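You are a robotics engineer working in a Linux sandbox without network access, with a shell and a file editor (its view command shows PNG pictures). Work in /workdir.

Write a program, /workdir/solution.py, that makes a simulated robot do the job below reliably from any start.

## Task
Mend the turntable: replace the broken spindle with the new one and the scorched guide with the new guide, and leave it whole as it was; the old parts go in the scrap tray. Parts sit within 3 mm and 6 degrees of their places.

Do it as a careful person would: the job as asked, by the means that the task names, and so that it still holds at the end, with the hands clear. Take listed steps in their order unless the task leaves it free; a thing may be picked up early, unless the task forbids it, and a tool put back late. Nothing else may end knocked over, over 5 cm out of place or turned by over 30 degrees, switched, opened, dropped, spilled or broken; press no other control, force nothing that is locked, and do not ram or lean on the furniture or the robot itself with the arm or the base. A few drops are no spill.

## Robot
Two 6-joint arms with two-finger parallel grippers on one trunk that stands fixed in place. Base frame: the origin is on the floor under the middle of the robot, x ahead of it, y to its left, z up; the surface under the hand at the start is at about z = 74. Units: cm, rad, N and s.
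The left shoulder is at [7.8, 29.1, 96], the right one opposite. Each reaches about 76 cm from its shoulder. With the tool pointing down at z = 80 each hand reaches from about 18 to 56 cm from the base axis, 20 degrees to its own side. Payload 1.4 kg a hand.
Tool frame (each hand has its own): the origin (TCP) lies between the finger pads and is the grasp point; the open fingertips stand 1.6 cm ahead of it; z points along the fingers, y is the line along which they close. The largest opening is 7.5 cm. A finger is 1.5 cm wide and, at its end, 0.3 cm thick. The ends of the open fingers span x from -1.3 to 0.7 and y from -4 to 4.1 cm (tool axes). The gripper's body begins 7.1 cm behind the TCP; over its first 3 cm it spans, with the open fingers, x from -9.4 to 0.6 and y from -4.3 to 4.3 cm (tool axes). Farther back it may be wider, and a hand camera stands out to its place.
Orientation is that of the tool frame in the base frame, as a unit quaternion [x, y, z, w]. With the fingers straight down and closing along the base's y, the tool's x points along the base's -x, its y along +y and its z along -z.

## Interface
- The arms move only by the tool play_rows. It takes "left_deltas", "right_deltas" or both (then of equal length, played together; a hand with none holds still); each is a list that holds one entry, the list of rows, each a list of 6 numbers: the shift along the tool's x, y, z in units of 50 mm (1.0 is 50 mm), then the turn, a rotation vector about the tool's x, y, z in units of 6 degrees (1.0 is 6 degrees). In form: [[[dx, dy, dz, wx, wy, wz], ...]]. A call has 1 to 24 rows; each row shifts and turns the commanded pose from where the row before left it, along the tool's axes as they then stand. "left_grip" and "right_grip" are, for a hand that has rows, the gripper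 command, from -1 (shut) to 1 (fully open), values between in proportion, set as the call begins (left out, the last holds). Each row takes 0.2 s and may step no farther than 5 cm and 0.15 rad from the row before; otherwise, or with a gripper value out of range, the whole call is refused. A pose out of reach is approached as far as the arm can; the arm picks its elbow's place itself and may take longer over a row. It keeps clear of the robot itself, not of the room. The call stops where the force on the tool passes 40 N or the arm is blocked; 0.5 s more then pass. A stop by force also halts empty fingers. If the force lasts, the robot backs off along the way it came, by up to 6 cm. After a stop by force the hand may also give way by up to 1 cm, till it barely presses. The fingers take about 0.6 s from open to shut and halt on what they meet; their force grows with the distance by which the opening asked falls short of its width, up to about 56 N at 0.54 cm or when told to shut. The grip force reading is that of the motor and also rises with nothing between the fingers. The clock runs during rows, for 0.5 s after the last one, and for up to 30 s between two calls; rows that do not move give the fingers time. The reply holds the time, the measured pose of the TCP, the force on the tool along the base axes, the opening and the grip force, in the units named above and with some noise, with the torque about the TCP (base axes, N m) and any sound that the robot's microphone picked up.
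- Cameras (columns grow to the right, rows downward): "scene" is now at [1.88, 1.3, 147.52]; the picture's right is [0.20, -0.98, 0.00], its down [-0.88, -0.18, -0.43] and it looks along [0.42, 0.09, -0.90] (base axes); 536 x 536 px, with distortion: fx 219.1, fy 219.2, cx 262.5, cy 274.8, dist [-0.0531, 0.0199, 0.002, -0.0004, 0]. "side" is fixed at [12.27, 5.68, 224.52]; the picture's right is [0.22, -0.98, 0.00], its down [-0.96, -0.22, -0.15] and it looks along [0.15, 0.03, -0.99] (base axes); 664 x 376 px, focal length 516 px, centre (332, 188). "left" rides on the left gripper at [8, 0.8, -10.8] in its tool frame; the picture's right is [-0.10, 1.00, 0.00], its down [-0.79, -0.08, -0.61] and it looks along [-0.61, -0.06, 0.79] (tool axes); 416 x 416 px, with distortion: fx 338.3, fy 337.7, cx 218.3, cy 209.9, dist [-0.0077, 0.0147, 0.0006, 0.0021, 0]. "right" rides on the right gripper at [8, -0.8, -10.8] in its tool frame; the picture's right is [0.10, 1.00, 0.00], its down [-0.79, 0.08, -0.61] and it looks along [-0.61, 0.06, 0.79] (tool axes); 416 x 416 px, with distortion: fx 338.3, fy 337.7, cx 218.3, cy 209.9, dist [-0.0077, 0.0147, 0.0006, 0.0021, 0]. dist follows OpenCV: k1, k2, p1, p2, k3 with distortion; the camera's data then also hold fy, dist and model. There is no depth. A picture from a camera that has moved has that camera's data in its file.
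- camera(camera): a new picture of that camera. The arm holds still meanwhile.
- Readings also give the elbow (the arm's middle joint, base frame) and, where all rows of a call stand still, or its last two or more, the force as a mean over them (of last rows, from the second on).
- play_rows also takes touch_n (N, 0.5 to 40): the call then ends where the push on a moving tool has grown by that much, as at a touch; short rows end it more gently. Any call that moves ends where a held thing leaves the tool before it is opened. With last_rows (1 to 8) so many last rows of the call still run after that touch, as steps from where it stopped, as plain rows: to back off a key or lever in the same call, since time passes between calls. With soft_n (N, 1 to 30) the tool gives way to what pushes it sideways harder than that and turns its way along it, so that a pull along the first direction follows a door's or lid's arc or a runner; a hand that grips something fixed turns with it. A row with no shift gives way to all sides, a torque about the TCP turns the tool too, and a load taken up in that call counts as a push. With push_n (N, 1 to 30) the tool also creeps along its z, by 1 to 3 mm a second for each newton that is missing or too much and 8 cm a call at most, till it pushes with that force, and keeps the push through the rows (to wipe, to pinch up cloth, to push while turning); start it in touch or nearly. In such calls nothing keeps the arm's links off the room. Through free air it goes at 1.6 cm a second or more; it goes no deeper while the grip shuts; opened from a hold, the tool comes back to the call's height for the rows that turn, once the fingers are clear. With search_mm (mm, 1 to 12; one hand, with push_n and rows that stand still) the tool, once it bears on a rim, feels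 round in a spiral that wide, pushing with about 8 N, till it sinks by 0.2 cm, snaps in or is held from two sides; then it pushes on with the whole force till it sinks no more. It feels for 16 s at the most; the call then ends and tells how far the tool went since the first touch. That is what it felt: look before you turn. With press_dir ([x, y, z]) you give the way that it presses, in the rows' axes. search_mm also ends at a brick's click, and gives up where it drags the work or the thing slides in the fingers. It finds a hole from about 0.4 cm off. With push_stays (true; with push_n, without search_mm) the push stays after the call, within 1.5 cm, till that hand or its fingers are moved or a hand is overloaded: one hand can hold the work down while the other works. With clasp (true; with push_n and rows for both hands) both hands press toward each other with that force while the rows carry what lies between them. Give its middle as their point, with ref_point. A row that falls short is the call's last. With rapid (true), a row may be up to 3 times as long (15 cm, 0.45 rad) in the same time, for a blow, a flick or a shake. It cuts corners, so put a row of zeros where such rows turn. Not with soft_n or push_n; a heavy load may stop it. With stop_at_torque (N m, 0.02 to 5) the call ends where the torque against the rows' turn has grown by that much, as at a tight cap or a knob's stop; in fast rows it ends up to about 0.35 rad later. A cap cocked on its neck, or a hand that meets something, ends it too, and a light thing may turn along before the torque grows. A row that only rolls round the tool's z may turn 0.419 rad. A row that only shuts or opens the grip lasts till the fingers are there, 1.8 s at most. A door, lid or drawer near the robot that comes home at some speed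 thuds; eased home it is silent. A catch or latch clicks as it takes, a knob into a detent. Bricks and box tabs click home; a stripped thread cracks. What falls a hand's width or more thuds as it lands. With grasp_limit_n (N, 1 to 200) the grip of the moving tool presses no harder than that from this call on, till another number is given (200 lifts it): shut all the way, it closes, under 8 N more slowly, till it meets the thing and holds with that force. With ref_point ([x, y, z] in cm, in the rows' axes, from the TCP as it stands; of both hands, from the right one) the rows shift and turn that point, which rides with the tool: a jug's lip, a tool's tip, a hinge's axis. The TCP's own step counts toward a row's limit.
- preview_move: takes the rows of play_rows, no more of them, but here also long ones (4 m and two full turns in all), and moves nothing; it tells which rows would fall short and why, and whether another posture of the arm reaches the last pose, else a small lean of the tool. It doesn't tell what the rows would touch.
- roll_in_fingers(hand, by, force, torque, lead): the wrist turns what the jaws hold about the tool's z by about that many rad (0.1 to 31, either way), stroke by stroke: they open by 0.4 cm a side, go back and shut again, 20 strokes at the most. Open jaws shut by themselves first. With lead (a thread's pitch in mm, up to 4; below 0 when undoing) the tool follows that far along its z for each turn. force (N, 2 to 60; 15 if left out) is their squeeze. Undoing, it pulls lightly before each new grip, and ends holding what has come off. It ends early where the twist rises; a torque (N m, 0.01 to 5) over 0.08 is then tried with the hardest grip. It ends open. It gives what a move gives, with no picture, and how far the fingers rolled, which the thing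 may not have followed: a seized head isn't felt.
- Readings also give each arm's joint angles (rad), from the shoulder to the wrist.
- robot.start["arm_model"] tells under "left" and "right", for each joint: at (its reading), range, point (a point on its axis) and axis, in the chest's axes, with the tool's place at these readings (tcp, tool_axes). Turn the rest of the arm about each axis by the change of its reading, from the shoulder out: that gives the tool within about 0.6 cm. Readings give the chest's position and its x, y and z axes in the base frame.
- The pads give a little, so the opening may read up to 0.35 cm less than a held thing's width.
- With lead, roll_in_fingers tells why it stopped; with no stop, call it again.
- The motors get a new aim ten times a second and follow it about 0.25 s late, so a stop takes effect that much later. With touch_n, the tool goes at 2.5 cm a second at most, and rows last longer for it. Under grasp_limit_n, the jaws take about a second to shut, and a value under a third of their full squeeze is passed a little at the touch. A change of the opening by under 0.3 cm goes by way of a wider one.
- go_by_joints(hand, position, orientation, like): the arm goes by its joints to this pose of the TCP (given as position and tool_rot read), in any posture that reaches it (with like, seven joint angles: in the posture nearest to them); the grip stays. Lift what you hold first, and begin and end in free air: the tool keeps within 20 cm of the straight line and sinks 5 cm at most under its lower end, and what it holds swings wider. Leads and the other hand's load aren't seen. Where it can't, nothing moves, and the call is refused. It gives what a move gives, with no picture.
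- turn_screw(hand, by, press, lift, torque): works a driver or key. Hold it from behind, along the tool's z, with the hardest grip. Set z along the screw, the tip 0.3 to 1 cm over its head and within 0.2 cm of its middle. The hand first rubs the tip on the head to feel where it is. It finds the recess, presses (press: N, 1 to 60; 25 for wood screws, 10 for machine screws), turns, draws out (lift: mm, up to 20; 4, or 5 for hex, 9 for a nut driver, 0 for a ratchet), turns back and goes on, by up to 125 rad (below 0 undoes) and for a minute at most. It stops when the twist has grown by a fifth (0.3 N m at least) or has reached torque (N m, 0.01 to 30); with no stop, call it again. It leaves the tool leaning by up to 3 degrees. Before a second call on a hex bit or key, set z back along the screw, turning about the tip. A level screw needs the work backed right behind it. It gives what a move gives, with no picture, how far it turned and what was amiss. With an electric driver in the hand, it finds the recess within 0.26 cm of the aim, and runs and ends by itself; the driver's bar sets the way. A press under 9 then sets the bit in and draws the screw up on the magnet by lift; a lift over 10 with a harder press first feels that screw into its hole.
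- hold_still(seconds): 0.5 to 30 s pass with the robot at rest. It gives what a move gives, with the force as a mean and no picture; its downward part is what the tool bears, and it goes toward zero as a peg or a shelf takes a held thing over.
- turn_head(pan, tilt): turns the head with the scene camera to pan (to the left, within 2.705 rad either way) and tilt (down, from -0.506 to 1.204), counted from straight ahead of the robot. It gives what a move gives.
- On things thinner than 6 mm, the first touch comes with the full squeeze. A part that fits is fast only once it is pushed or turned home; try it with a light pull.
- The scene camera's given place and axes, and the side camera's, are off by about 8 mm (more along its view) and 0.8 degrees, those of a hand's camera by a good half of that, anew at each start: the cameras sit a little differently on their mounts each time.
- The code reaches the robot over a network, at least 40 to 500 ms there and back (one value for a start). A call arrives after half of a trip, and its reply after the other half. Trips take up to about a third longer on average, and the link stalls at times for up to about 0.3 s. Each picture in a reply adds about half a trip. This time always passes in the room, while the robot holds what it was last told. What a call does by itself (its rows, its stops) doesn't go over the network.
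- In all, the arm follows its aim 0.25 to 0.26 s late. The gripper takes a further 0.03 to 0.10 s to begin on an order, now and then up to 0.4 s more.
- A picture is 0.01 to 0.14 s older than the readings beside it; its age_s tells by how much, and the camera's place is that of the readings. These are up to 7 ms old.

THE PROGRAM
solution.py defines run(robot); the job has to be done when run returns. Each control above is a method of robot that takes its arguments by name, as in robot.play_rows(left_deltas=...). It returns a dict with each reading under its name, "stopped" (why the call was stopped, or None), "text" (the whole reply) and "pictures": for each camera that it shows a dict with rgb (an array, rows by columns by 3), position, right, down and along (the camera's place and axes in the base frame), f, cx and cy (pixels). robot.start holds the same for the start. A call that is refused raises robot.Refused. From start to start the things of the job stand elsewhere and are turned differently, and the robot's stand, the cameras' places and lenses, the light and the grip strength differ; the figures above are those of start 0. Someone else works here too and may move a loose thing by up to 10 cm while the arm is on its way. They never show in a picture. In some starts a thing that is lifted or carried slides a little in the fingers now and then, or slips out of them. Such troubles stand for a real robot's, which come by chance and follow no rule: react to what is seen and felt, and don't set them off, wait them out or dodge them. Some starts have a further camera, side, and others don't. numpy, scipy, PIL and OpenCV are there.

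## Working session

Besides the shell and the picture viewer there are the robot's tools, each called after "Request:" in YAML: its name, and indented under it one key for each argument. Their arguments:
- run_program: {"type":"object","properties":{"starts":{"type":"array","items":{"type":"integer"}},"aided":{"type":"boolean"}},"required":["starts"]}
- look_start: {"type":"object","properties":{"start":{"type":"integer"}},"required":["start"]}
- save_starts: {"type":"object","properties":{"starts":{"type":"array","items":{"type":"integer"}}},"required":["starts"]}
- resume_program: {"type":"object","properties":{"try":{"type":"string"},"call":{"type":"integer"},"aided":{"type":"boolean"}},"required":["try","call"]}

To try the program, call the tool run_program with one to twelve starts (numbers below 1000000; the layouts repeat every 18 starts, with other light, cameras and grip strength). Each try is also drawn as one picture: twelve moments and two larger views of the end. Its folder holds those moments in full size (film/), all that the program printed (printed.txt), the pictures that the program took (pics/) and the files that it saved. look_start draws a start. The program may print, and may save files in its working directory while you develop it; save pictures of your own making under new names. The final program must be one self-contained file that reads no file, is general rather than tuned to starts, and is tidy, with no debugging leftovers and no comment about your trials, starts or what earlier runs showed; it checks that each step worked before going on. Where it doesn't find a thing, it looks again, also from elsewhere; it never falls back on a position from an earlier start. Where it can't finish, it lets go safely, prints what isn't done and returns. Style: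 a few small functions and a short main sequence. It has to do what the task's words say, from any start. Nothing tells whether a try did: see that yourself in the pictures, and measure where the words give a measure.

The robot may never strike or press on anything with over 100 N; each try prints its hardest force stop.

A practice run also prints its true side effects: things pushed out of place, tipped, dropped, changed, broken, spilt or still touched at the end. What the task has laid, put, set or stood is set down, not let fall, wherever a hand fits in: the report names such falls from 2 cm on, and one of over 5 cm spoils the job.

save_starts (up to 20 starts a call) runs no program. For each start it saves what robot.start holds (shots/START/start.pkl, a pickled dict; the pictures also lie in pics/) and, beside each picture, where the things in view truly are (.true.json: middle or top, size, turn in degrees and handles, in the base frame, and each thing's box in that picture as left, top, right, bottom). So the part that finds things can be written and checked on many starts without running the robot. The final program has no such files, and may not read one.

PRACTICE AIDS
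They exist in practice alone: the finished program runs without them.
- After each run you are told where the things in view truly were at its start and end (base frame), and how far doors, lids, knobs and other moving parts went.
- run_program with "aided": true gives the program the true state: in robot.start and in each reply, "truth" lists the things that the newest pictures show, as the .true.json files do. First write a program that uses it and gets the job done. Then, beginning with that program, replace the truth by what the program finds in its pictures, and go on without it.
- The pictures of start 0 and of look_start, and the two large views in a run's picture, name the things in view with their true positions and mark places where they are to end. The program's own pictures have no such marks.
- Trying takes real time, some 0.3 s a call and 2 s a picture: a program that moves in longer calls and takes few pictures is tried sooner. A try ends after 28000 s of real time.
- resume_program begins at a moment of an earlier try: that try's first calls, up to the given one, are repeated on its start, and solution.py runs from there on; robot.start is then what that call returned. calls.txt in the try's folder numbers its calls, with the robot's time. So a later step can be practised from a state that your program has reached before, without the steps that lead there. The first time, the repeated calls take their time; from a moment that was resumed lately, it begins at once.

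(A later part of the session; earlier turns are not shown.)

```bash
cd /workdir && cat src/f_arm.py src/g_bench.py; ls dev; cat mk.py; cat dev/ev.py dev/fl.py dev/rp.py dev/ov.py
```

```text
# ---------------------------------------------------------------- one arm

STIFFNESS = np.array([80.0, 80.0, 80.0, 11.0, 10.0, 10.0])
FRICTION = np.array([3.6, 4.5, 3.6, 9.5, 10.0, 9.5]) / 1000
UNREAD_SAG = rad([0.0, 0.04, 0.0, 0.34, 0.6, 0.6])
PLAY = rad([0.1, 0.0, 0.0, 0.0, 0.0, 0.1])
FULL_OPENING = 7.5
NO_LOAD = (np.zeros(3), 0.0)
STILL = [[0.0] * 6] * 2


def sweep(start, goal, step):
    """Tool poses seen from the shoulder: round the shoulder, tipping no more than start and goal differ."""
    first, last = joint_angles(start), joint_angles(goal)
    swing = wrap(heading(goal[:3, 3]) - heading(start[:3, 3]))
    spin = last[0] - first[0] - last[5] + first[5]
    spin += wrap(yaw(goal @ inv(start)) - spin)
    unswung, unspun = apply(turn("z", -swing), goal[:3, 3]), turn("z", -spin) @ goal
    count = int(np.ceil(max(norm(goal[:3, 3] - start[:3, 3]), 28 * np.abs(last - first).max(), 1e-6) / step))
    poses = []
    for share in np.arange(1, count + 1) / count:
        poses.append(turn("z", share * spin) @ between(start, unspun, share))
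        poses[-1][:3, 3] = apply(turn("z", share * swing), start[:3, 3] + share * (unswung - start[:3, 3]))
    return poses


def chord(start, goal, bow):
    """A sweep along the straight line, bowed ahead by so much."""
    poses = sweep(start, goal, 9.0)
    for share, pose in zip(np.linspace(0, 1, len(poses) + 1)[1:], poses):
        pose[:3, 3] = start[:3, 3] + share * (goal[:3, 3] - start[:3, 3]) + [bow * np.sin(np.pi * share), 0, 0]
    return poses


def rows_between(start, goal, pace=1.0):
    twist = to_twist(inv(start) @ goal)
    count = int(np.ceil(max(norm(twist[:3]) / 4.8, norm(twist[3:]) / 0.145, 1e-6) / pace))
    moves = Rotation.from_rotvec(-np.outer(np.arange(count) / count, twist[3:])).apply(twist[:3])
    return [(np.r_[move / 5, twist[3:] / rad(6)] / count).round(6).tolist() for move in moves]


class Arm:
    """Moves the tool to true poses: it allows for the joints' friction, sag and false readings."""

    def __init__(self, robot, belief, side):
        self.robot, self.side = robot, side
        self.outward = np.sign(SHOULDERS[side][1])
        lean = np.r_[0, 0, -0.15, rad([-0.38 * self.outward, -0.83, 0])]
        self.shoulder = Unknown(belief, shift(SHOULDERS[side]) @ from_twist(lean), spread([0.5, 0.4, 0.3], 0.3))
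        self.offsets = Unknown(belief, np.eye(4), np.diag(rad([0.7, 0.9, 0.7, 1.8, 1.5, 2.8]) ** 2))
        self.offsets.value[:] = rad([0, 0.55, 0.15, 0, 0, 0])
        self.stray = Unknown(belief, np.eye(4), spread(0.1, 0.2))
        self.slack, self.trim, self.load = np.zeros(6), np.zeros(6), NO_LOAD
        self.read(robot.start)
        self.command, self.stopped = joint_frames(self.angles)[-1], False
        self.mount = inv(shift(SHOULDERS[side]) @ self.command) @ Picture(robot.start["pictures"][side]).pose
        self.camera = Thing(belief, "camera")
        self.camera.put(self.pose @ self.mount, spread([0.28, 0.28, 0.55], 0.45), self)
        self.fingers = Thing(belief, "fingers")
        self.fingers.put(self.pose, spread(0.01, 0.05), self)

    def read(self, reply):
        self.posture, self.opening = list(reply[self.side + "_joint angles"]), reply[self.side + "_grip_width"]
        self.squeeze = reply[self.side + "_gripper_force"]
        swing, lift, _, elbow, pitch, bend, roll = self.posture
        self.angles = np.array([swing, lift, elbow, pitch, bend - np.pi / 2, roll])
        self.angles[[0, 4, 5]] *= -self.outward

    def note(self, reply):
        before = self.angles
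        self.read(reply)
        keep = np.exp(-norm(self.angles - before) / 0.8)
        self.stray.loosen((1 - keep ** 2) * spread(0.1, 0.2), keep)
        self.slack = np.clip(self.slack + before - self.angles, -PLAY, PLAY)

    def torques(self, angles):
        """Joint torques from the arm's own weight and from its load."""
        frames = joint_frames(angles)
        return own_torques(frames), weight_torques(frames, apply(frames[-1], self.load[0]), self.load[1])

    def unread(self, angles):
        return self.offsets.value + self.slack + UNREAD_SAG * sum(self.torques(angles))

    @property
    def frames(self):
        return self.shoulder.local @ joint_frames(self.angles + self.unread(self.angles))

    @property
    def pose(self):
        return self.frames[-1] @ self.stray.local

    def slopes(self):
        return (self.shoulder.columns(adjoint(self.shoulder.local)) + self.stray.columns(adjoint(self.pose))
                + self.offsets.columns(joint_twists(self.frames)))

    def from_shoulder(self, pose):
        return inv(self.shoulder.local) @ pose @ inv(self.stray.local)

    def in_room(self, tool):
        return self.shoulder.local @ tool @ self.stray.local

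    def path(self, stations, step):
        """The poses that the tool passes on its way through the stations."""
        tools = [self.from_shoulder(pose) for pose in stations]
        return [self.in_room(tool) for start, goal in zip(tools, tools[1:]) for tool in sweep(start, goal, step)]

    def room(self, pose):
        """How far the joints stay from their limits at this pose."""
        return joint_room(joint_angles(self.from_shoulder(pose)) - self.offsets.value)

    def swung(self, pose, height):
        """The pose as the shoulder's lifting joint alone would bring it to this height."""
        joint = self.frames[1]
        for _ in range(2):
            rise = np.cross(joint[:3, 1], pose[:3, 3] - joint[:3, 3])[2]
            pose = joint @ turn("y", (height - pose[2, 3]) / rise) @ inv(joint) @ pose
        return pose

    def nudged(self, pose, point):
        """The pose as the three large joints alone would bring it to a point near by."""
        twists = adjoint(inv(pose)) @ joint_twists(self.frames)[:, :3]
        return pose @ from_twist(twists @ np.linalg.solve(twists[:3], apply(inv(pose), point)))

    def call(self, rows, **options):
        try:
            reply = self.robot.play_rows(**{self.side + "_deltas": [rows]}, **options)
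        except self.robot.Refused:
            return False
        self.note(reply)
        return not reply["stopped"] and "out of reach" not in reply["text"]

    def play(self, rows, **options):
        """Plays rows; tells whether they all ran to their end."""
        if all(self.call(rows[first:first + 24], **options) for first in range(0, len(rows), 24)):
            return True
        self.call(STILL)
        if self.opening < 0.1 or not self.load[1]:
            self.load, self.trim = NO_LOAD, np.zeros(6)
        self.command, self.stopped = joint_frames(self.holding_aim(self.angles))[-1], True
        return False

    def restate(self):
        """A stop leaves the robot's commanded pose known only roughly; this sets it anew."""
        with suppress(self.robot.Refused):
            reply = self.robot.go_by_joints(
                hand=self.side, position=(self.command[:3, 3] + SHOULDERS[self.side]).tolist(),
                orientation=Rotation.from_matrix(self.command[:3, :3]).as_quat().tolist(), like=self.posture)
            self.note(reply)
            self.stopped = bool(reply["stopped"])

    def holding_aim(self, angles):
        own, load = self.torques(angles)
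        return angles + self.trim - (load + 0.03 * own) / STIFFNESS

    def move(self, *goals, step=2.5, press=None, **options):
        """Goes through the goals; with press (N) it ends bearing down on whatever it meets."""
        if self.stopped:
            self.restate()
        aims, before, lead = [], self.angles, np.zeros(6)
        for tool in map(self.from_shoulder, self.path([self.pose, *goals], step)):
            angles = joint_angles(tool)
            angles = angles - self.unread(angles)
            lead, before = np.clip(lead + (angles - before) / 0.003, -1, 1), angles
            rest = self.holding_aim(angles)
            aims.append(rest + lead * (FRICTION + PLAY + 0.15 * np.abs(sum(self.torques(angles))) / STIFFNESS))
        if press is None:
            aims += [aims[-1], aims[-1], rest]
        else:
            push = weight_torques(joint_frames(angles), tool[:3, 3], press) / STIFFNESS
            aims += list(aims[-1] + np.outer(np.linspace(0, 1, 3 + int(abs(press))), push))
        commands = [joint_frames(np.clip(aim, *JOINT_RANGES))[-1] for aim in aims]
        rows = sum(map(rows_between, commands, commands[1:]), rows_between(self.command, commands[0], 0.2))
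        self.command = commands[-1]
        done = self.play(rows, **options)
        if done and press is None and joint_room(angles) > 0.03:
            error = np.clip(angles - self.angles, -0.04, 0.04)
            self.trim = np.clip(self.trim + 0.8 * error - 0.55 * np.clip(error, -0.01, 0.01), -0.08, 0.08)
        return done

    def settle(self, goal, cm=0.15, degrees=1.0, tries=4, step=1.0):
        for _ in range(tries):
            if near(self.pose, goal, cm, degrees):
                return True
            self.move(goal, step=step)
        return False

    def grip(self, opening, force=200):
        self.play(STILL, grasp_limit_n=force, **{self.side + "_grip": 2 * opening / FULL_OPENING - 1})

    def look(self):
        self.play(STILL[:1])
        self.stray.loosen(spread(0.05, 0.05))
        return Picture(self.robot.camera(camera=self.side)["pictures"][self.side], self.camera)


# ---------------------------------------------------------------- moving about the bench

SIGHT = np.array([-0.42, 0.0, 0.9075])


class GiveUp(Exception):
    """The job cannot go on."""


def sight_line(arm, pose, point):
    """Balls from the camera to a point; near that they may be in the way of other things."""
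    return np.linspace([*apply(pose, arm.mount[:3, 3]), 0], [*point, -3], 30)


def faces(arm, point, distance):
    """Whether the hand's camera has a good view of the point from where it is."""
    seen = apply(inv(arm.pose), point) - arm.mount[:3, 3]
    return 0.65 * distance < norm(seen) < 1.7 * distance and seen @ SIGHT > 0.99 * norm(seen)


class Bench:
    """Both arms and all things; finds ways and viewpoints that keep clear of them."""

    def __init__(self, robot):
        self.belief = Belief()
        self.left, self.right = Arm(robot, self.belief, "left"), Arm(robot, self.belief, "right")
        self.things, self.parts = [], []

    def add(self, kind, name):
        self.things.append(kind(self.belief, name))
        return self.things[-1]

    def other(self, arm):
        return self.left if arm is self.right else self.right

    def hand(self, arm):
        """Balls that stand for the hand and what it holds, in the tool's frame."""
        held = [placed(thing.local, thing.balls) for thing in self.things if thing.holder is arm]
        return np.concatenate([hand_balls(arm.opening), *held])

    def arm_balls(self, arm, pose, hand=None):
        """The hand and the arm's links at a pose of the tool."""
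        joints = (arm.shoulder.local @ joint_frames(joint_angles(arm.from_shoulder(pose))))[:, :3, 3]
        links = balls(np.linspace(joints[1:3], joints[2:4], 7)[1:].reshape(-1, 3), LINK_RADIUS)
        return np.r_[placed(pose, self.hand(arm) if hand is None else hand), links]

    def gap(self, arm, some_balls, but=()):
        """The least distance from the balls to anything but this arm and the things named."""
        points, radii, other = some_balls[:, :3], some_balls[:, 3], self.other(arm)
        found = [points[:, 2] - TABLE_Z, np.where(radii < LINK_RADIUS, distances(ROBOT_SOLIDS, points), np.inf)]
        others = [] if other in but else [self.arm_balls(other, other.pose) + [0, 0, 0, 1.5]]
        for thing in self.things:
            if thing.known and not thing.holder and thing not in but:
                if thing.solids:
                    found.append(distances(thing.solids, apply(inv(thing.pose), points)))
                else:
                    others.append(placed(thing.pose, thing.balls))
        return min([(np.min(found, 0) - radii).min()] + [clearance(some_balls, group) for group in others])

    def allows(self, arm, pose, gap, room, hand=None, but=()):
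        return arm.room(pose) > room and self.gap(arm, self.arm_balls(arm, pose, hand), but) > gap

    def route(self, arm, start, goal, hand=None, but=()):
        """Stations of a free way to the goal, as low as will do, or None."""
        gap = min(1.5, *(self.gap(arm, self.arm_balls(arm, pose, hand), but) - 0.15 for pose in (start, goal)))
        room = min(0.03, arm.room(start) - 0.01)
        lowest = min(start[2, 3], goal[2, 3])
        heights = [lowest] + [height for height in (82, 84, 86, 88, 91, 95, 100) if height > lowest]
        for out, height, bow in product((0, 6, 12), heights, (None, 0, -5)):
            first, last = (arm.from_shoulder(self.lifted(arm, pose, height, out)) for pose in (start, goal))
            middle = [last] if bow is None else chord(first, last, bow)
            way = [arm.in_room(tool) for tool in (first, *middle)] + [goal]
            passed = arm.path([start, *way], 1.5)
            if all(self.allows(arm, pose, gap, room, hand, but) for pose in passed[3::6] + passed):
                return way
        return None

    @staticmethod
    def lifted(arm, pose, height, out):
        ahead = np.clip(36 - pose[0, 3], 0, out)
        pose = shift(ahead, 0, max(0, height - pose[2, 3])) @ pose
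        swing = turn("z", heading(pose[:3, 3] - SHOULDERS[arm.side]))
        pivot = shift(pose[:3, 3]) @ swing
        leaning = [pivot @ turn("y", -rad(lean)) @ inv(pivot) @ pose for lean in (0, 10, 20, 30)]
        return next((tool for tool in leaning[:1 if arm.load[1] else 4] if arm.room(tool) > 0.08), pose)

    def travel(self, arm, goal, step=3.0):
        way = self.route(arm, arm.pose, goal)
        return way is not None and arm.move(*way, step=step)

    def viewpoints(self, arm, point, distance, elevation=65, azimuth=0):
        """Tool poses from which the hand's camera sees the point, those nearest to the wish first."""
        ahead = heading(point - SHOULDERS[arm.side])
        wishes = product(range(-120, 121, 15), (-30, -20, -10, 0, 10), (0.7, 0.85, 1, 1.2, 1.45), (0, -25, 25))
        for aside, higher, farther, roll in sorted(wishes, key=lambda w: norm(np.subtract(w, (0, 0, 1, 0))
                                                                              / (45, 12, 0.25, 25))):
            view = (turn("z", ahead + rad(azimuth + aside)) @ turn("y", rad(elevation + higher - 65)) @ FINGERS_DOWN
                    @ from_twist(np.r_[0, 0, 0, SIGHT * rad(roll)]))
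            pose = shift(point) @ view @ shift(-arm.mount[:3, 3] - SIGHT * distance * farther)
            if self.allows(arm, pose, 2.0, 0.12) and self.gap(arm, sight_line(arm, pose, point), self.parts) > 0:
                yield pose

    def face(self, arm, point, distance, elevation=65, azimuth=0):
        """Turns the hand's camera toward a point."""
        poses = self.viewpoints(arm, point, distance, elevation, azimuth)
        return any(self.travel(arm, pose) for pose in islice(poses, 8))

    def park(self, arm):
        pose = shift(32, 42 * arm.outward, 97) @ turn("z", rad(25) * arm.outward) @ FINGERS_DOWN
        return near(arm.pose, pose, 3, 10) or self.travel(arm, pose)

    def look(self, arm):
        """A picture from the hand's camera, with both hands masked out."""
        picture = arm.look()
        if arm.opening > FULL_OPENING - 0.1:
            observe(picture, arm.fingers, lambda eye: finger_outline(arm.opening), picture.free)
        blank_hand(picture.free, picture, inv(arm.camera.local), arm.opening)
        other = self.other(arm)
        tool = inv(arm.camera.pose) @ other.pose
        for x, y, z, radius in placed(inv(arm.camera.pose), self.arm_balls(other, other.pose)):
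            if z > 3 and radius > 1.4 and np.hypot(x, y) < 1.5 * z:
                centre = np.round(picture.pixels(np.array([x, y, z]))).astype(int)
                cv2.circle(picture.free, centre.tolist(), int(radius * picture.focal[0] / z), 0, -1)
        if tool[2, 3] > 12:
            blank_fingers(picture.free, picture, tool, other.opening, 5)
        return picture

    def unhidden(self, picture, thing, level):
        """The part of the picture in which nothing known hides what lies at this level."""
        free = picture.free.copy()
        for other in self.things:
            if other.known and other is not thing and not (other.clear and thing in self.parts):
                hulls = [apply(other.pose, corners(solid)) for solid in other.solids]
                for hull in hulls or [ball[:3] + circle(ball[3], 0, 8) for ball in placed(other.pose, other.balls)]:
                    above = apply(inv(picture.camera.pose), np.maximum(hull, [-np.inf, -np.inf, level]))
                    if hull[:, 2].max() > level + 0.3 and above[:, 2].min() > 1:
                        blank(free, picture, above, 2)
        return free


aik.py
an1.py
an2.py
an3.py
ba1.pkl
ba1.py
ba2.pkl
ba2.py
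ba3.py
ba4.py
ba5.py
bb.pkl
bb.py
bc.py
bias.py
e.py
ed.py
ev.py
fing.py
fl.py
fr.py
gd.py
jumps.py
kin.py
mock.py
ov.py
pl.py
pl1.py
rec.py
rel.py
rp.py
sh.py
sl.py
sm.py
sp0.py
sp1.py
spi.py
t.py
u.py
unused.py
views.pkl
x1.py
x2.py
x3.py
x4.py
x_base.py
y0.py
y1.py
y2.py
y3.py
y4.py
y5.py
y6.py
y7.py
y8.py
z0.py
import sys,glob,pickle,zlib,base64
script=sys.argv[1];out=''.join(open(f).read() for f in sorted(glob.glob('/workdir/src/*.py')))
if script!='final':
    if len(sys.argv)>2:
        out+='CALL0=%s\n'%sys.argv[3]
        f=glob.glob('/workdir/runs/%s*/snaps.pkl'%sys.argv[2])
        if f: out+='SNAP=%r\n'%base64.b64encode(zlib.compress(pickle.load(open(sorted(f)[0],'rb'))[int(sys.argv[3])]))
    out+=''.join(open('/workdir/dev/%s.py'%n).read() for n in ['rec']+script.split('+'))
open('/workdir/solution.py','w').write(out);compile(out,'solution.py','exec')
"""compact story of a run: openings while holding, retries, first/last sight of each part"""
import sys,re,glob
d=sorted(glob.glob('/workdir/runs/%s*'%sys.argv[1]))[0];lo=int(sys.argv[2]) if len(sys.argv)>2 else 0;hi=int(sys.argv[3]) if len(sys.argv)>3 else 1e9
n=0;line='';lastw={};prev=None
def flush():
    global line
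    if line: print('  ',line);line=''
for l in open(d+'/dbg.txt'):
    m=re.match(r'#(\d+) t\d+ (\w) to \[(.*?)\] err.* w ([\d.-]+) (.*)',l);p=re.match(r'\s+pic (\d+) (\w) (.*?) (OK|NO)\*? (\S+) chi (\d+) \[(.*?)\] yaw (\S+) tilt (\S+) (rel \[.*?\])? ?(.*)',l)
    if m: n=int(m[1])
    if p: n=int(p[1])
    if not lo<=n<=hi: continue
    if m:
        w=float(m[4])
        if abs(w-lastw.get(m[2],w))>.045 or 'STOP' in l or 'leant' in l or 'thud' in l: line+='#%d%s z%s w%.2f %s '%(n,m[2],m[3].split()[-1],w,m[5].strip()[:40]);lastw[m[2]]=w
        lastw.setdefault(m[2],w)
    elif p:
        if p[3] in ('base','scrap tray','drilled block'): continue
        key=(p[3],p[4],p[11])
        if lastw.get(p[3])!=key and p[11] and (p[3]!='new spindle' or lastw.get(p[3],'   ')[2]!=p[11]): flush();print(n,p[2],p[3],p[4],p[5],re.sub(' +',' ',p[10] or '['+p[7]+']'),p[8],p[9],p[11])
        if p[11]: lastw[p[3]]=key
    elif l.startswith(('>>','==')): flush();print(l.strip()[:70])
flush()
"""the calls before each retry"""
from u import *
import re,sys
for d in sum((sorted(glob.glob('/workdir/runs/%s*'%a)) for a in sys.argv[1:]),[]):
    T=open(d+'/dbg.txt').read()
    if 'trying again' not in T: continue
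    L=pickle.load(open(d+'/log.pkl','rb'))
    for m in re.finditer(r'^>> (.*?): (.*); trying again',T,re.M):
        i,h=re.findall(r'^#(\d+) t\d+ (.)',T[:m.start()],re.M)[-1];i=int(i);h={'l':'left','r':'right'}[h];print(d[-11:],m[1],m[2])
        for j in range(i-4,i+4):
            n,k,o=L[j];t=[t for t in o.get('truth',[]) if t['name']==m[1]]
            if n=='play_rows':print('  ',j,len(k.get(h+'_deltas',[[]])[0]),'g%.2f'%k[h+'_grip'] if h+'_grip' in k else '',np.round(o[h+'_position'],1),'w',o[h+'_grip_width'],o[h+'_gripper_force'],'Fz',o[h+'_contact_force'][2],(t[0]['centre'],t[0]['tilt']) if t else '',(o.get('stopped') or '')[20:90],o.get('heard') or '')
from u import *
import os
os.chdir('/workdir/v');S=core();exec(open('/workdir/dev/rec.py').read(),S.__dict__);S.dprint=print
S.Arm.play=lambda *a,**k:True
class Stub:
    def __init__(s,L): s.L=L;s.start=L[0][2];s.log=L[:1]
    def camera(s,camera): return s.last
    def snap(s): pass
def replay(run,cls=None):
    L=runlog(run);r=Stub(L);r.obs=L[0][2].get('obs');b=(cls or S.Finder)(r)
    def it():
        for i,(n,k,o) in enumerate(L):
            r.last=o;r.log=L[:i+1]
            if n=='play_rows':
                b.left.note(o);b.right.note(o)
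            if n=='camera' and k['camera'] in ('left','right'):
                a=getattr(b,k['camera']);yield i,a,b.look(a)
    return b,it()
def at(run,i):
    """bench as it was at the last snapshot before picture i, and that picture"""
    import base64,zlib
    import gc;S.BENCH.clear();S.DBG["obs"].clear();gc.collect();L=runlog(run);r=Stub(L);b=S.Finder(r);sn=pickle.load(open(sorted(glob.glob(f'/workdir/runs/{run}*'))[0]+'/snaps.pkl','rb'));j=max(k for k in sn if k<i)
    S.SNAP=base64.b64encode(zlib.compress(sn[j]));S.restore(b)
    for n,k,o in L[j:i]:
        if n=='play_rows': b.left.note(o);b.right.note(o)
    r.last=L[i][2];r.log=L[:i+1];a=getattr(b,L[i][1]['camera']);return b,a,b.look(a)
def good(p,pose,shape,free,k=3,half=110):
    """crop with found (green) / missing (magenta) edge samples; pose in the camera frame"""
    E=shape(inv(pose)[:3,3]);px,nr=p.trace(pose,E);d,seen,found=S.match_edges(p,E,px,nr,2,free,.04);g=found&(abs(d)<1.2)
    im=draw(p,[(pose,E.points[g],(0,200,0)),(pose,E.points[seen&~g],(255,0,255))],k);c=np.clip(px[seen].mean(0),half,416-half)
    return im[int((c[1]-half)*k):int((c[1]+half)*k),int((c[0]-half)*k):int((c[0]+half)*k)]
from u import *
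import sys
S=core('abc');L=runlog(sys.argv[1]);P=[i for i,l in enumerate(L) if l[0]=='camera'];k=float(sys.argv[3]) if len(sys.argv)>3 else 1;ims=[]
for i in [min(P,key=lambda p:abs(p-int(x))) for x in sys.argv[2].split(',')]:
    p=S.Picture(list(L[i][2]['pictures'].values())[0]);O={o['name']:o for o in L[0][2]['obs'] if o['n']==i and o['name']!='fingers'};items=[]
    for o in O.values():
        if not len(o['pts']): continue
        free=np.unpackbits(o['free']).reshape(416,416).astype(np.float32);v=S.sample(free,p.pixels(S.apply(o['fit'],o['pts']))[None])[0]>.5
        items.append((o['fit'],o['pts'][v][::2],(0,200,0) if o['ok'] else (255,0,255)))
    im=draw(p,items,k)[:int(340*k)].copy();cv2.putText(im,str(i),(5,im.shape[0]-8),0,.7,(0,255,0),2);ims.append(im)
sheet(ims,int(sys.argv[4]) if len(sys.argv)>4 else 4,'a')
```

```bash
cd /workdir/dev && python ev.py 044_start43 | cut -c1-260 | tail -90
```

```text
393 r glass platter OK 1.00/103 rel [ 0.39 -0.05 4.11] -0.0 2.1 TRUE [43.5, 13.0, 81.8] -89.0 2
403 r glass platter OK 1.00/103 rel [ 0.22 -0.04 4.13] 0.0 2.1 TRUE [43.3, 13.0, 81.9] -89.0 2
   #409l z88.6 w2.40  
412 r new spindle OK 0.83/86 rel [0.05 0.06 1.58] -89.9 1.0 TRUE [43.0, 12.8, 79.1] -90.0 0
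412 r glass platter OK 1.00/70 rel [0.12 0.17 3.49] 0.4 5.4 TRUE [43.1, 13.2, 81.2] -87.0 6
   #422l z81.3 w2.46  #425l z84.1 w0.49  
429 r new spindle OK 0.75/78 rel [0.06 0.06 1.58] -90.0 1.0 TRUE [43.0, 12.8, 79.0] -90.0 0
429 r glass platter OK 1.00/73 rel [-0.48 -0.51 7.46] -1.1 1.4 TRUE [42.6, 12.7, 85.3] -89.0 1
435 r glass platter OK 0.99/102 rel [0.34 0.11 4.25] 0.6 2.1 TRUE [43.4, 13.3, 81.9] -88.0 2
445 r glass platter OK 1.00/103 rel [ 0.32 -0.06 4.28] 0.3 2.2 TRUE [43.4, 13.1, 81.9] -88.0 2
   #449l z82.2 w0.41 0 #451l z88.2 w2.40  
454 r new spindle OK 0.84/87 rel [0.06 0.06 1.58] -90.0 1.0 TRUE [43.0, 12.8, 79.1] -90.0 0
454 r glass platter OK 1.00/70 rel [-0.28 -0.02 3.61] -0.0 5.2 TRUE [42.7, 13.0, 81.2] -88.0 6
   #477l z80.8 w2.35  #480l z84.3 w0.43  
484 r new spindle OK 0.75/78 rel [0.06 0.07 1.58] -90.0 1.0 TRUE [43.0, 12.8, 79.0] -90.0 0
484 r glass platter OK 0.99/72 rel [ 0.07 -0.13 7.31] 0.1 0.6 TRUE [43.2, 13.2, 85.0] -88.0 0
490 r glass platter OK 1.00/103 rel [0.33 0.15 4.26] 0.5 2.2 TRUE [43.5, 13.4, 81.9] -88.0 3
494 r glass platter OK 1.00/103 rel [0.3 0.03 4.25] 0.3 2.1 TRUE [43.4, 13.3, 81.8] -88.0 2
   #500l z88.4 w2.40  
503 r new spindle OK 0.82/85 rel [0.06 0.07 1.57] -90.0 1.0 TRUE [43.0, 12.8, 79.1] -90.0 0
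503 r glass platter OK 1.00/69 rel [-0.14 -0.07 3.7 ] 0.0 5.4 TRUE [42.9, 13.0, 81.2] -88.0 6
   #515l z84.2 w0.49  #516l z85.9 w0.43  
519 r new spindle OK 0.83/86 rel [0.06 0.07 1.57] -90.0 1.0 TRUE [43.0, 12.8, 79.0] -90.0 0
519 r glass platter OK 1.00/75 rel [ 0.08 -0.34 7. ] 0.5 0.5 TRUE [43.2, 13.0, 84.6] -88.0 1
528 r glass platter OK 1.00/103 rel [ 0.35 -0.02 4.22] 0.1 1.7 TRUE [43.5, 13.3, 81.7] -89.0 2
   #532l z82.4 w0.38 0 #534l z88.4 w2.38  
537 r new spindle OK 0.83/86 rel [0.06 0.07 1.57] -90.0 1.0 TRUE [43.0, 12.8, 79.1] -90.0 0
537 r glass platter OK 0.99/69 rel [-0.25 -0.02 3.74] -0.3 5.3 TRUE [42.8, 13.1, 81.2] -89.0 6
   #549l z84.3 w0.49  
553 r new spindle OK 0.69/72 rel [0.06 0.07 1.57] -90.0 1.0 TRUE [43.0, 12.8, 79.0] -90.0 0
553 r glass platter OK 0.97/64 rel [ 0.17 -0.09 7.76] 0.1 1.8 TRUE [43.3, 13.2, 85.4] -89.0 1
557 r glass platter OK 0.99/94 rel [0.46 0.09 4.27] 0.2 1.9 TRUE [43.6, 13.4, 81.8] -89.0 2
   #565l z81.9 w0.43 1.0 
568 r glass platter OK 1.00/90 rel [ 0.18 -0.21 4.13] 0.0 2.4 TRUE [43.3, 13.1, 81.6] -89.0 2
578 r new spindle OK 0.83/90 rel [0.07 0.07 1.57] -89.9 0.9 TRUE [43.0, 12.8, 79.1] -90.0 0
578 r glass platter OK 1.00/93 rel [ 0.13 -0.12 4.09] 0.1 1.1 TRUE [43.3, 13.2, 81.5] -89.0 1
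588 r new spindle OK 0.81/85 rel [0.07 0.07 1.56] -89.9 0.9 TRUE [43.0, 12.8, 79.0] -90.0 0
588 r glass platter OK 0.99/87 rel [0.37 0.13 4.22] 0.5 1.1 TRUE [43.5, 13.4, 81.7] -89.0 0
   #600l z88.2 w2.40  
603 r new spindle OK 0.85/89 rel [0.07 0.07 1.56] -89.9 0.9 TRUE [43.0, 12.8, 79.1] -90.0 0
603 r glass platter OK 1.00/70 rel [ 0.12 -0.24 3.78] -0.5 5.4 TRUE [43.2, 12.9, 81.2] -89.0 6
   #617l z81.4 w2.46  #625l z80.9 w2.40  #628l z84.5 w0.43  
632 r new spindle OK 0.64/67 rel [0.07 0.07 1.56] -89.9 0.9 TRUE [43.0, 12.8, 79.0] -90.0 0
632 r glass platter OK 1.00/68 rel [ 0.75 -0.06 7.81] 0.4 1.4 TRUE [44.0, 13.3, 85.4] -88.0 1
642 r glass platter OK 1.00/103 rel [0.4 0.06 4.26] 0.4 1.8 TRUE [43.6, 13.4, 81.8] -88.0 2
   #648l z88.6 w2.40  
651 r glass platter OK 1.00/67 rel [0.37 0.03 3.98] 0.2 5.7 TRUE [43.4, 13.2, 81.4] -88.0 6
   #674l z85.1 w0.41  
678 r glass platter OK 0.99/81 rel [-0.11 -0.39 7.77] -0.7 2.8 TRUE [43.1, 13.0, 85.3] -87.0 3
685 r glass platter OK 1.00/103 rel [0.3 0.08 4.29] 0.5 1.9 TRUE [43.5, 13.4, 81.8] -86.0 2
691 r glass platter OK 1.00/103 rel [0.42 0.01 4.26] 0.4 1.9 TRUE [43.6, 13.3, 81.7] -86.0 2
695 r glass platter OK 1.00/91 rel [ 0.37 -0.38 4.24] 0.1 2.4 TRUE [43.5, 12.9, 81.6] -87.0 2
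701 r glass platter OK 1.00/98 rel [ 0.27 -0.06 4.23] 0.2 1.3 TRUE [43.4, 13.2, 81.6] -87.0 1
711 r glass platter OK 1.00/95 rel [0.58 0.06 4.28] 0.4 1.9 TRUE [43.8, 13.4, 81.7] -86.0 2
719 r glass platter OK 0.99/90 rel [ 0.31 -0.2 4.22] 0.5 2.5 TRUE [43.5, 13.1, 81.6] -86.0 2
729 r glass platter OK 1.00/103 rel [ 0.28 -0.11 4.28] 0.2 1.4 TRUE [43.4, 13.2, 81.6] -87.0 2
734 r glass platter OK 1.00/101 rel [ 0.31 -0.09 4.29] 0.2 1.4 TRUE [43.5, 13.2, 81.6] -87.0 1
743 r glass platter OK 1.00/82 rel [ 0.38 -0.18 4.22] 0.3 3.0 TRUE [43.6, 13.1, 81.6] -86.0 2
747 r glass platter OK 1.00/94 rel [ 0.35 -0.08 4.27] 0.3 1.6 TRUE [43.5, 13.2, 81.6] -87.0 1
757 r glass platter OK 1.00/91 rel [ 0.38 -0.05 4.28] 0.4 1.6 TRUE [43.6, 13.3, 81.6] -86.0 1
761 r glass platter OK 1.00/81 rel [ 0.46 -0.14 4.27] 0.3 3.1 TRUE [43.6, 13.2, 81.6] -86.0 2
764 r glass platter OK 1.00/95 rel [0.45 0.04 4.37] 0.3 1.7 TRUE [43.7, 13.4, 81.6] -86.0 2
770 r glass platter OK 0.99/83 rel [ 0.54 -0.14 4.36] 0.2 2.8 TRUE [43.8, 13.2, 81.6] -87.0 2
780 r glass platter OK 1.00/97 rel [ 0.53 -0.04 4.4 ] 0.5 2.1 TRUE [43.8, 13.3, 81.6] -86.0 2
790 r glass platter OK 1.00/94 rel [0.51 0.01 4.4 ] 0.6 1.9 TRUE [43.7, 13.4, 81.6] -86.0 2
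>> glass platter: it does not go home; trying again
   #803l z88.7 w2.40  
806 r glass platter OK 1.00/65 rel [0.55 0.25 4.14] 0.2 6.4 TRUE [43.7, 13.6, 81.4] -86.0 6
   #833l z86.3 w0.43  
837 r glass platter OK 0.98/61 rel [ 0.24 -0.13 7.71] -0.4 1.9 TRUE [43.3, 13.1, 85.3] -91.0 2
841 r glass platter OK 0.99/77 rel [ 0.3 -0.2 4.25] 0.3 2.1 TRUE [43.3, 13.1, 81.8] -90.0 2
844 r glass platter OK 0.94/75 rel [ 0.24 -0.36 4.23] 0.1 2.2 TRUE [43.2, 12.9, 81.8] -90.0 2
848 r glass platter OK 0.95/79 rel [ 0.46 -0.28 4.26] 0.3 2.9 TRUE [43.4, 13.0, 81.7] -90.0 2
854 r glass platter OK 0.96/78 rel [ 0.22 -0.3 4.13] 0.3 1.1 TRUE [43.2, 13.0, 81.6] -90.0 1
860 r glass platter OK 0.94/76 rel [ 0.43 -0.3 4.22] 0.4 1.6 TRUE [43.4, 13.0, 81.7] -90.0 1
866 r glass platter OK 0.95/79 rel [ 0.22 -0.21 4.14] 0.3 1.3 TRUE [43.2, 13.1, 81.6] -90.0 1
872 r glass platter OK 0.91/75 rel [ 0.21 -0.04 4.18] 0.3 1.7 TRUE [43.1, 13.3, 81.6] -90.0 1
879 r glass platter OK 0.99/81 rel [ 0.24 -0.27 4.24] 0.0 1.8 TRUE [43.2, 13.0, 81.7] -90.0 1
885 r glass platter OK 0.93/80 rel [ 0.61 -0.35 4.33] 0.2 2.9 TRUE [43.6, 13.0, 81.8] -90.0 3
892 r glass platter OK 0.95/78 rel [ 0.17 -0.35 4.1 ] 0.0 1.3 TRUE [43.1, 12.9, 81.5] -90.0 1
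895 r glass platter OK 0.99/81 rel [ 0.19 -0.35 4.11] 0.0 1.3 TRUE [43.1, 12.9, 81.6] -90.0 1
903 r glass platter OK 0.96/78 rel [ 0.44 -0.32 4.31] 0.3 1.8 TRUE [43.4, 13.0, 81.7] -90.0 1
908 r glass platter OK 0.94/78 rel [ 0.26 -0.19 4.15] 0.3 1.5 TRUE [43.2, 13.2, 81.6] -90.0 1
913 r glass platter OK 0.98/83 rel [ 0.23 -0.29 4.18] 0.1 1.5 TRUE [43.2, 13.1, 81.6] -90.0 1
>> glass platter: it does not go home; trying again
   #921l z90. w2.40  #923l z97. w2.40 STOP None 
925 r glass platter OK 1.00/65 rel [0.06 0.01 3.8 ] 0.2 6.1 TRUE [42.9, 13.2, 81.2] -90.0 6
   #931l z84.9 w2.40 STOP None 
>> glass platter: there is no way to it; trying again
>> EXC GiveUp('the glass platter does not get to its place')
```

```bash
cd /workdir/dev && python fl.py 044 | cut -c1-200 | awk 'NR<=75'
```

```text
044_start42 glass platter it is not between the fingers
   62 22  [37.2  8.4 84.6] w 0.49 56.6 Fz -6.5 ([43.2, -1.7, 83.2], 1)  
   63 9  [37.5  8.3 86.3] w 0.49 57.5 Fz -4.9 ([43.3, -1.9, 84.8], 1)  
   64 24  [33.4 38.7 85.5] w 0.69 57.3 Fz -5.4 ([41.8, 31.4, 79.1], 23)  
   65 20  [32.  58.2 86.2] w 0.0 39.3 Fz -1.9 ([42.6, 49.8, 76.0], 5) eft hand): the held thing left the tool; the commanded pose is now the 
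   66 2  [32.  58.2 86.2] w 0.0 38.7 Fz -1.9 ([42.6, 49.8, 76.0], 5)  
   67 2 g-0.36 [32.  58.2 86.2] w 2.41 0.1 Fz -0.4 ([42.6, 49.8, 76.0], 5)  
   69 16  [30.  58.2 91.9] w 2.41 0.0 Fz -1.8 ([42.6, 49.8, 76.0], 5)  
044_start42 scorched guide it is not between the fingers
   173 9  [40.   5.9 81.5] w 1.91 0.0 Fz 1.2 ([43.0, -2.2, 79.2], 0)  
   174 2 g-1.00 [40.   5.9 81.5] w 0.3 29.6 Fz 0.7 ([43.0, -2.1, 79.2], 0)  
   175 13  [39.9  5.7 84.1] w 0.0 43.6 Fz 0.0 ([42.9, -2.0, 79.2], 0) ight hand): the held thing left the tool; the commanded pose is now th 
   176 2  [39.9  5.7 84.1] w 0.0 44.3 Fz -0.2 ([42.9, -2.0, 79.2], 0)  
   177 2 g-0.49 [39.9  5.7 84.1] w 1.91 0.0 Fz -0.4 ([42.9, -2.0, 79.2], 0)  
   179 17  [39.3  5.3 90.7] w 1.91 0.0 Fz 0.9 ([42.9, -2.0, 79.2], 0)  
044_start42 scorched guide it is not between the fingers
   190 10  [36.5  3.2 83.8] w 1.91 0.1 Fz 0.3 ([42.9, -2.0, 79.2], 0)  
   191 1  [36.5  3.2 83.8] w 1.91 0.0 Fz -0.8 ([42.9, -2.0, 79.2], 0)  
   193 8  [36.6  3.6 81.9] w 1.91 0.0 Fz -0.4 ([42.9, -2.0, 79.2], 0)  
   194 2 g-1.00 [36.7  3.6 81.9] w 0.0 34.4 Fz 0.7 ([42.9, -2.0, 79.2], 0)  
   195 2 g-0.49 [36.6  3.6 81.9] w 1.91 0.0 Fz 0.0 ([42.9, -2.0, 79.2], 0)  
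   196 16  [36.3  2.9 88.2] w 1.91 0.1 Fz 0.0 ([42.9, -2.0, 79.2], 0)  
044_start43 glass platter it is not between the fingers
   347 6  [44.9 24.6 81.3] w 2.4 0.0 Fz 3.2 ([42.9, 13.3, 81.2], 6)  
   348 2 g-1.00 [44.8 24.9 80.8] w 0.43 55.4 Fz 2.8 ([42.6, 13.1, 81.4], 8)  
   349 15  [44.4 24.6 83.8] w 0.43 54.6 Fz -6.0 ([42.6, 12.8, 83.6], 6)  
   350 10  [44.6 23.3 87.8] w 0.0 41.6 Fz -0.8 ([42.3, 11.6, 81.6], 0) eft hand): the held thing left the tool; the commanded pose is now the 
   351 2  [44.5 23.3 87.8] w 0.0 41.1 Fz -0.4 ([42.3, 11.6, 81.6], 0)  
   352 2 g-0.36 [44.6 23.3 87.8] w 2.4 0.0 Fz 0.2 ([42.3, 11.6, 81.6], 0)  
   354 16  [44.  25.3 93.5] w 2.4 0.0 Fz -0.6 ([42.3, 11.6, 81.6], 0)  
044_start43 glass platter it does not go home
   793 5  [37.3 23.6 82.7] w 0.38 55.0 Fz -0.8 ([43.7, 13.4, 81.6], 2)  
   794 5  [37.3 23.6 82.7] w 0.38 54.9 Fz -0.2 ([43.7, 13.4, 81.6], 2)  
   795 5  [37.3 23.6 82.6] w 0.38 55.3 Fz 0.0 ([43.7, 13.4, 81.6], 2)  
   796 9  [37.2 23.4 82. ] w 0.41 55.0 Fz 4.9 ([43.7, 13.3, 81.6], 3)  
   797 7  [37.3 23.4 82.3] w 0.38 54.6 Fz -0.8 ([43.8, 13.3, 81.6], 3)  
   798 11  [35.6 24.1 85.5] w 0.41 55.1 Fz -5.3 ([41.6, 13.9, 83.3], 9)  
   799 18  [37.5 23.8 82.9] w 0.41 55.1 Fz -3.9 ([43.7, 13.6, 81.6], 4)  
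   800 8  [37.4 23.8 82.5] w 0.38 54.7 Fz 0.7 ([43.7, 13.6, 81.5], 4)  
044_start43 glass platter it does not go home
   911 4  [31.2 12.7 83. ] w 0.43 54.8 Fz -4.8 ([43.2, 13.1, 81.6], 1)  
   912 0  [31.2 12.7 83. ] w 0.43 54.5 Fz -6.5 ([43.2, 13.1, 81.6], 1)  
   914 9  [31.4 12.7 82.8] w 0.43 54.9 Fz 1.6 ([43.4, 13.1, 81.7], 2)  
   915 7  [31.5 12.7 82.9] w 0.43 54.7 Fz -5.6 ([43.4, 13.0, 81.7], 2)  
   916 11  [31.3 13.4 88.2] w 0.43 55.0 Fz -4.8 ([42.9, 13.4, 85.5], 7)  
   917 16  [32.  12.8 85.1] w 0.43 54.9 Fz -5.2 ([43.8, 12.8, 83.0], 7)  
   918 10  [31.6 13.2 83.9] w 0.43 54.8 Fz -2.0 ([43.4, 13.2, 81.5], 6)  
044_start43 glass platter there is no way to it
   928 2 g-0.36 [31.7 16.1 90.6] w 2.4 0.0 Fz -1.2 ([42.9, 13.2, 81.2], 6)  
   930 23  [31.6 16.2 90.5] w 2.4 0.1 Fz -1.4 ([42.9, 13.2, 81.2], 6)  
   931 2  [31.6 16.1 90.6] w 2.4 0.0 Fz -1.1 ([42.9, 13.2, 81.2], 6)  Traceback (most recent call last):
  File "/workdir/dev/fl.py", line 11, in <module>
    n,k,o=L[j];t=[t for t in o.get('truth',[]) if t['name']==m[1]]
          ~^^^
IndexError: list index out of range
```

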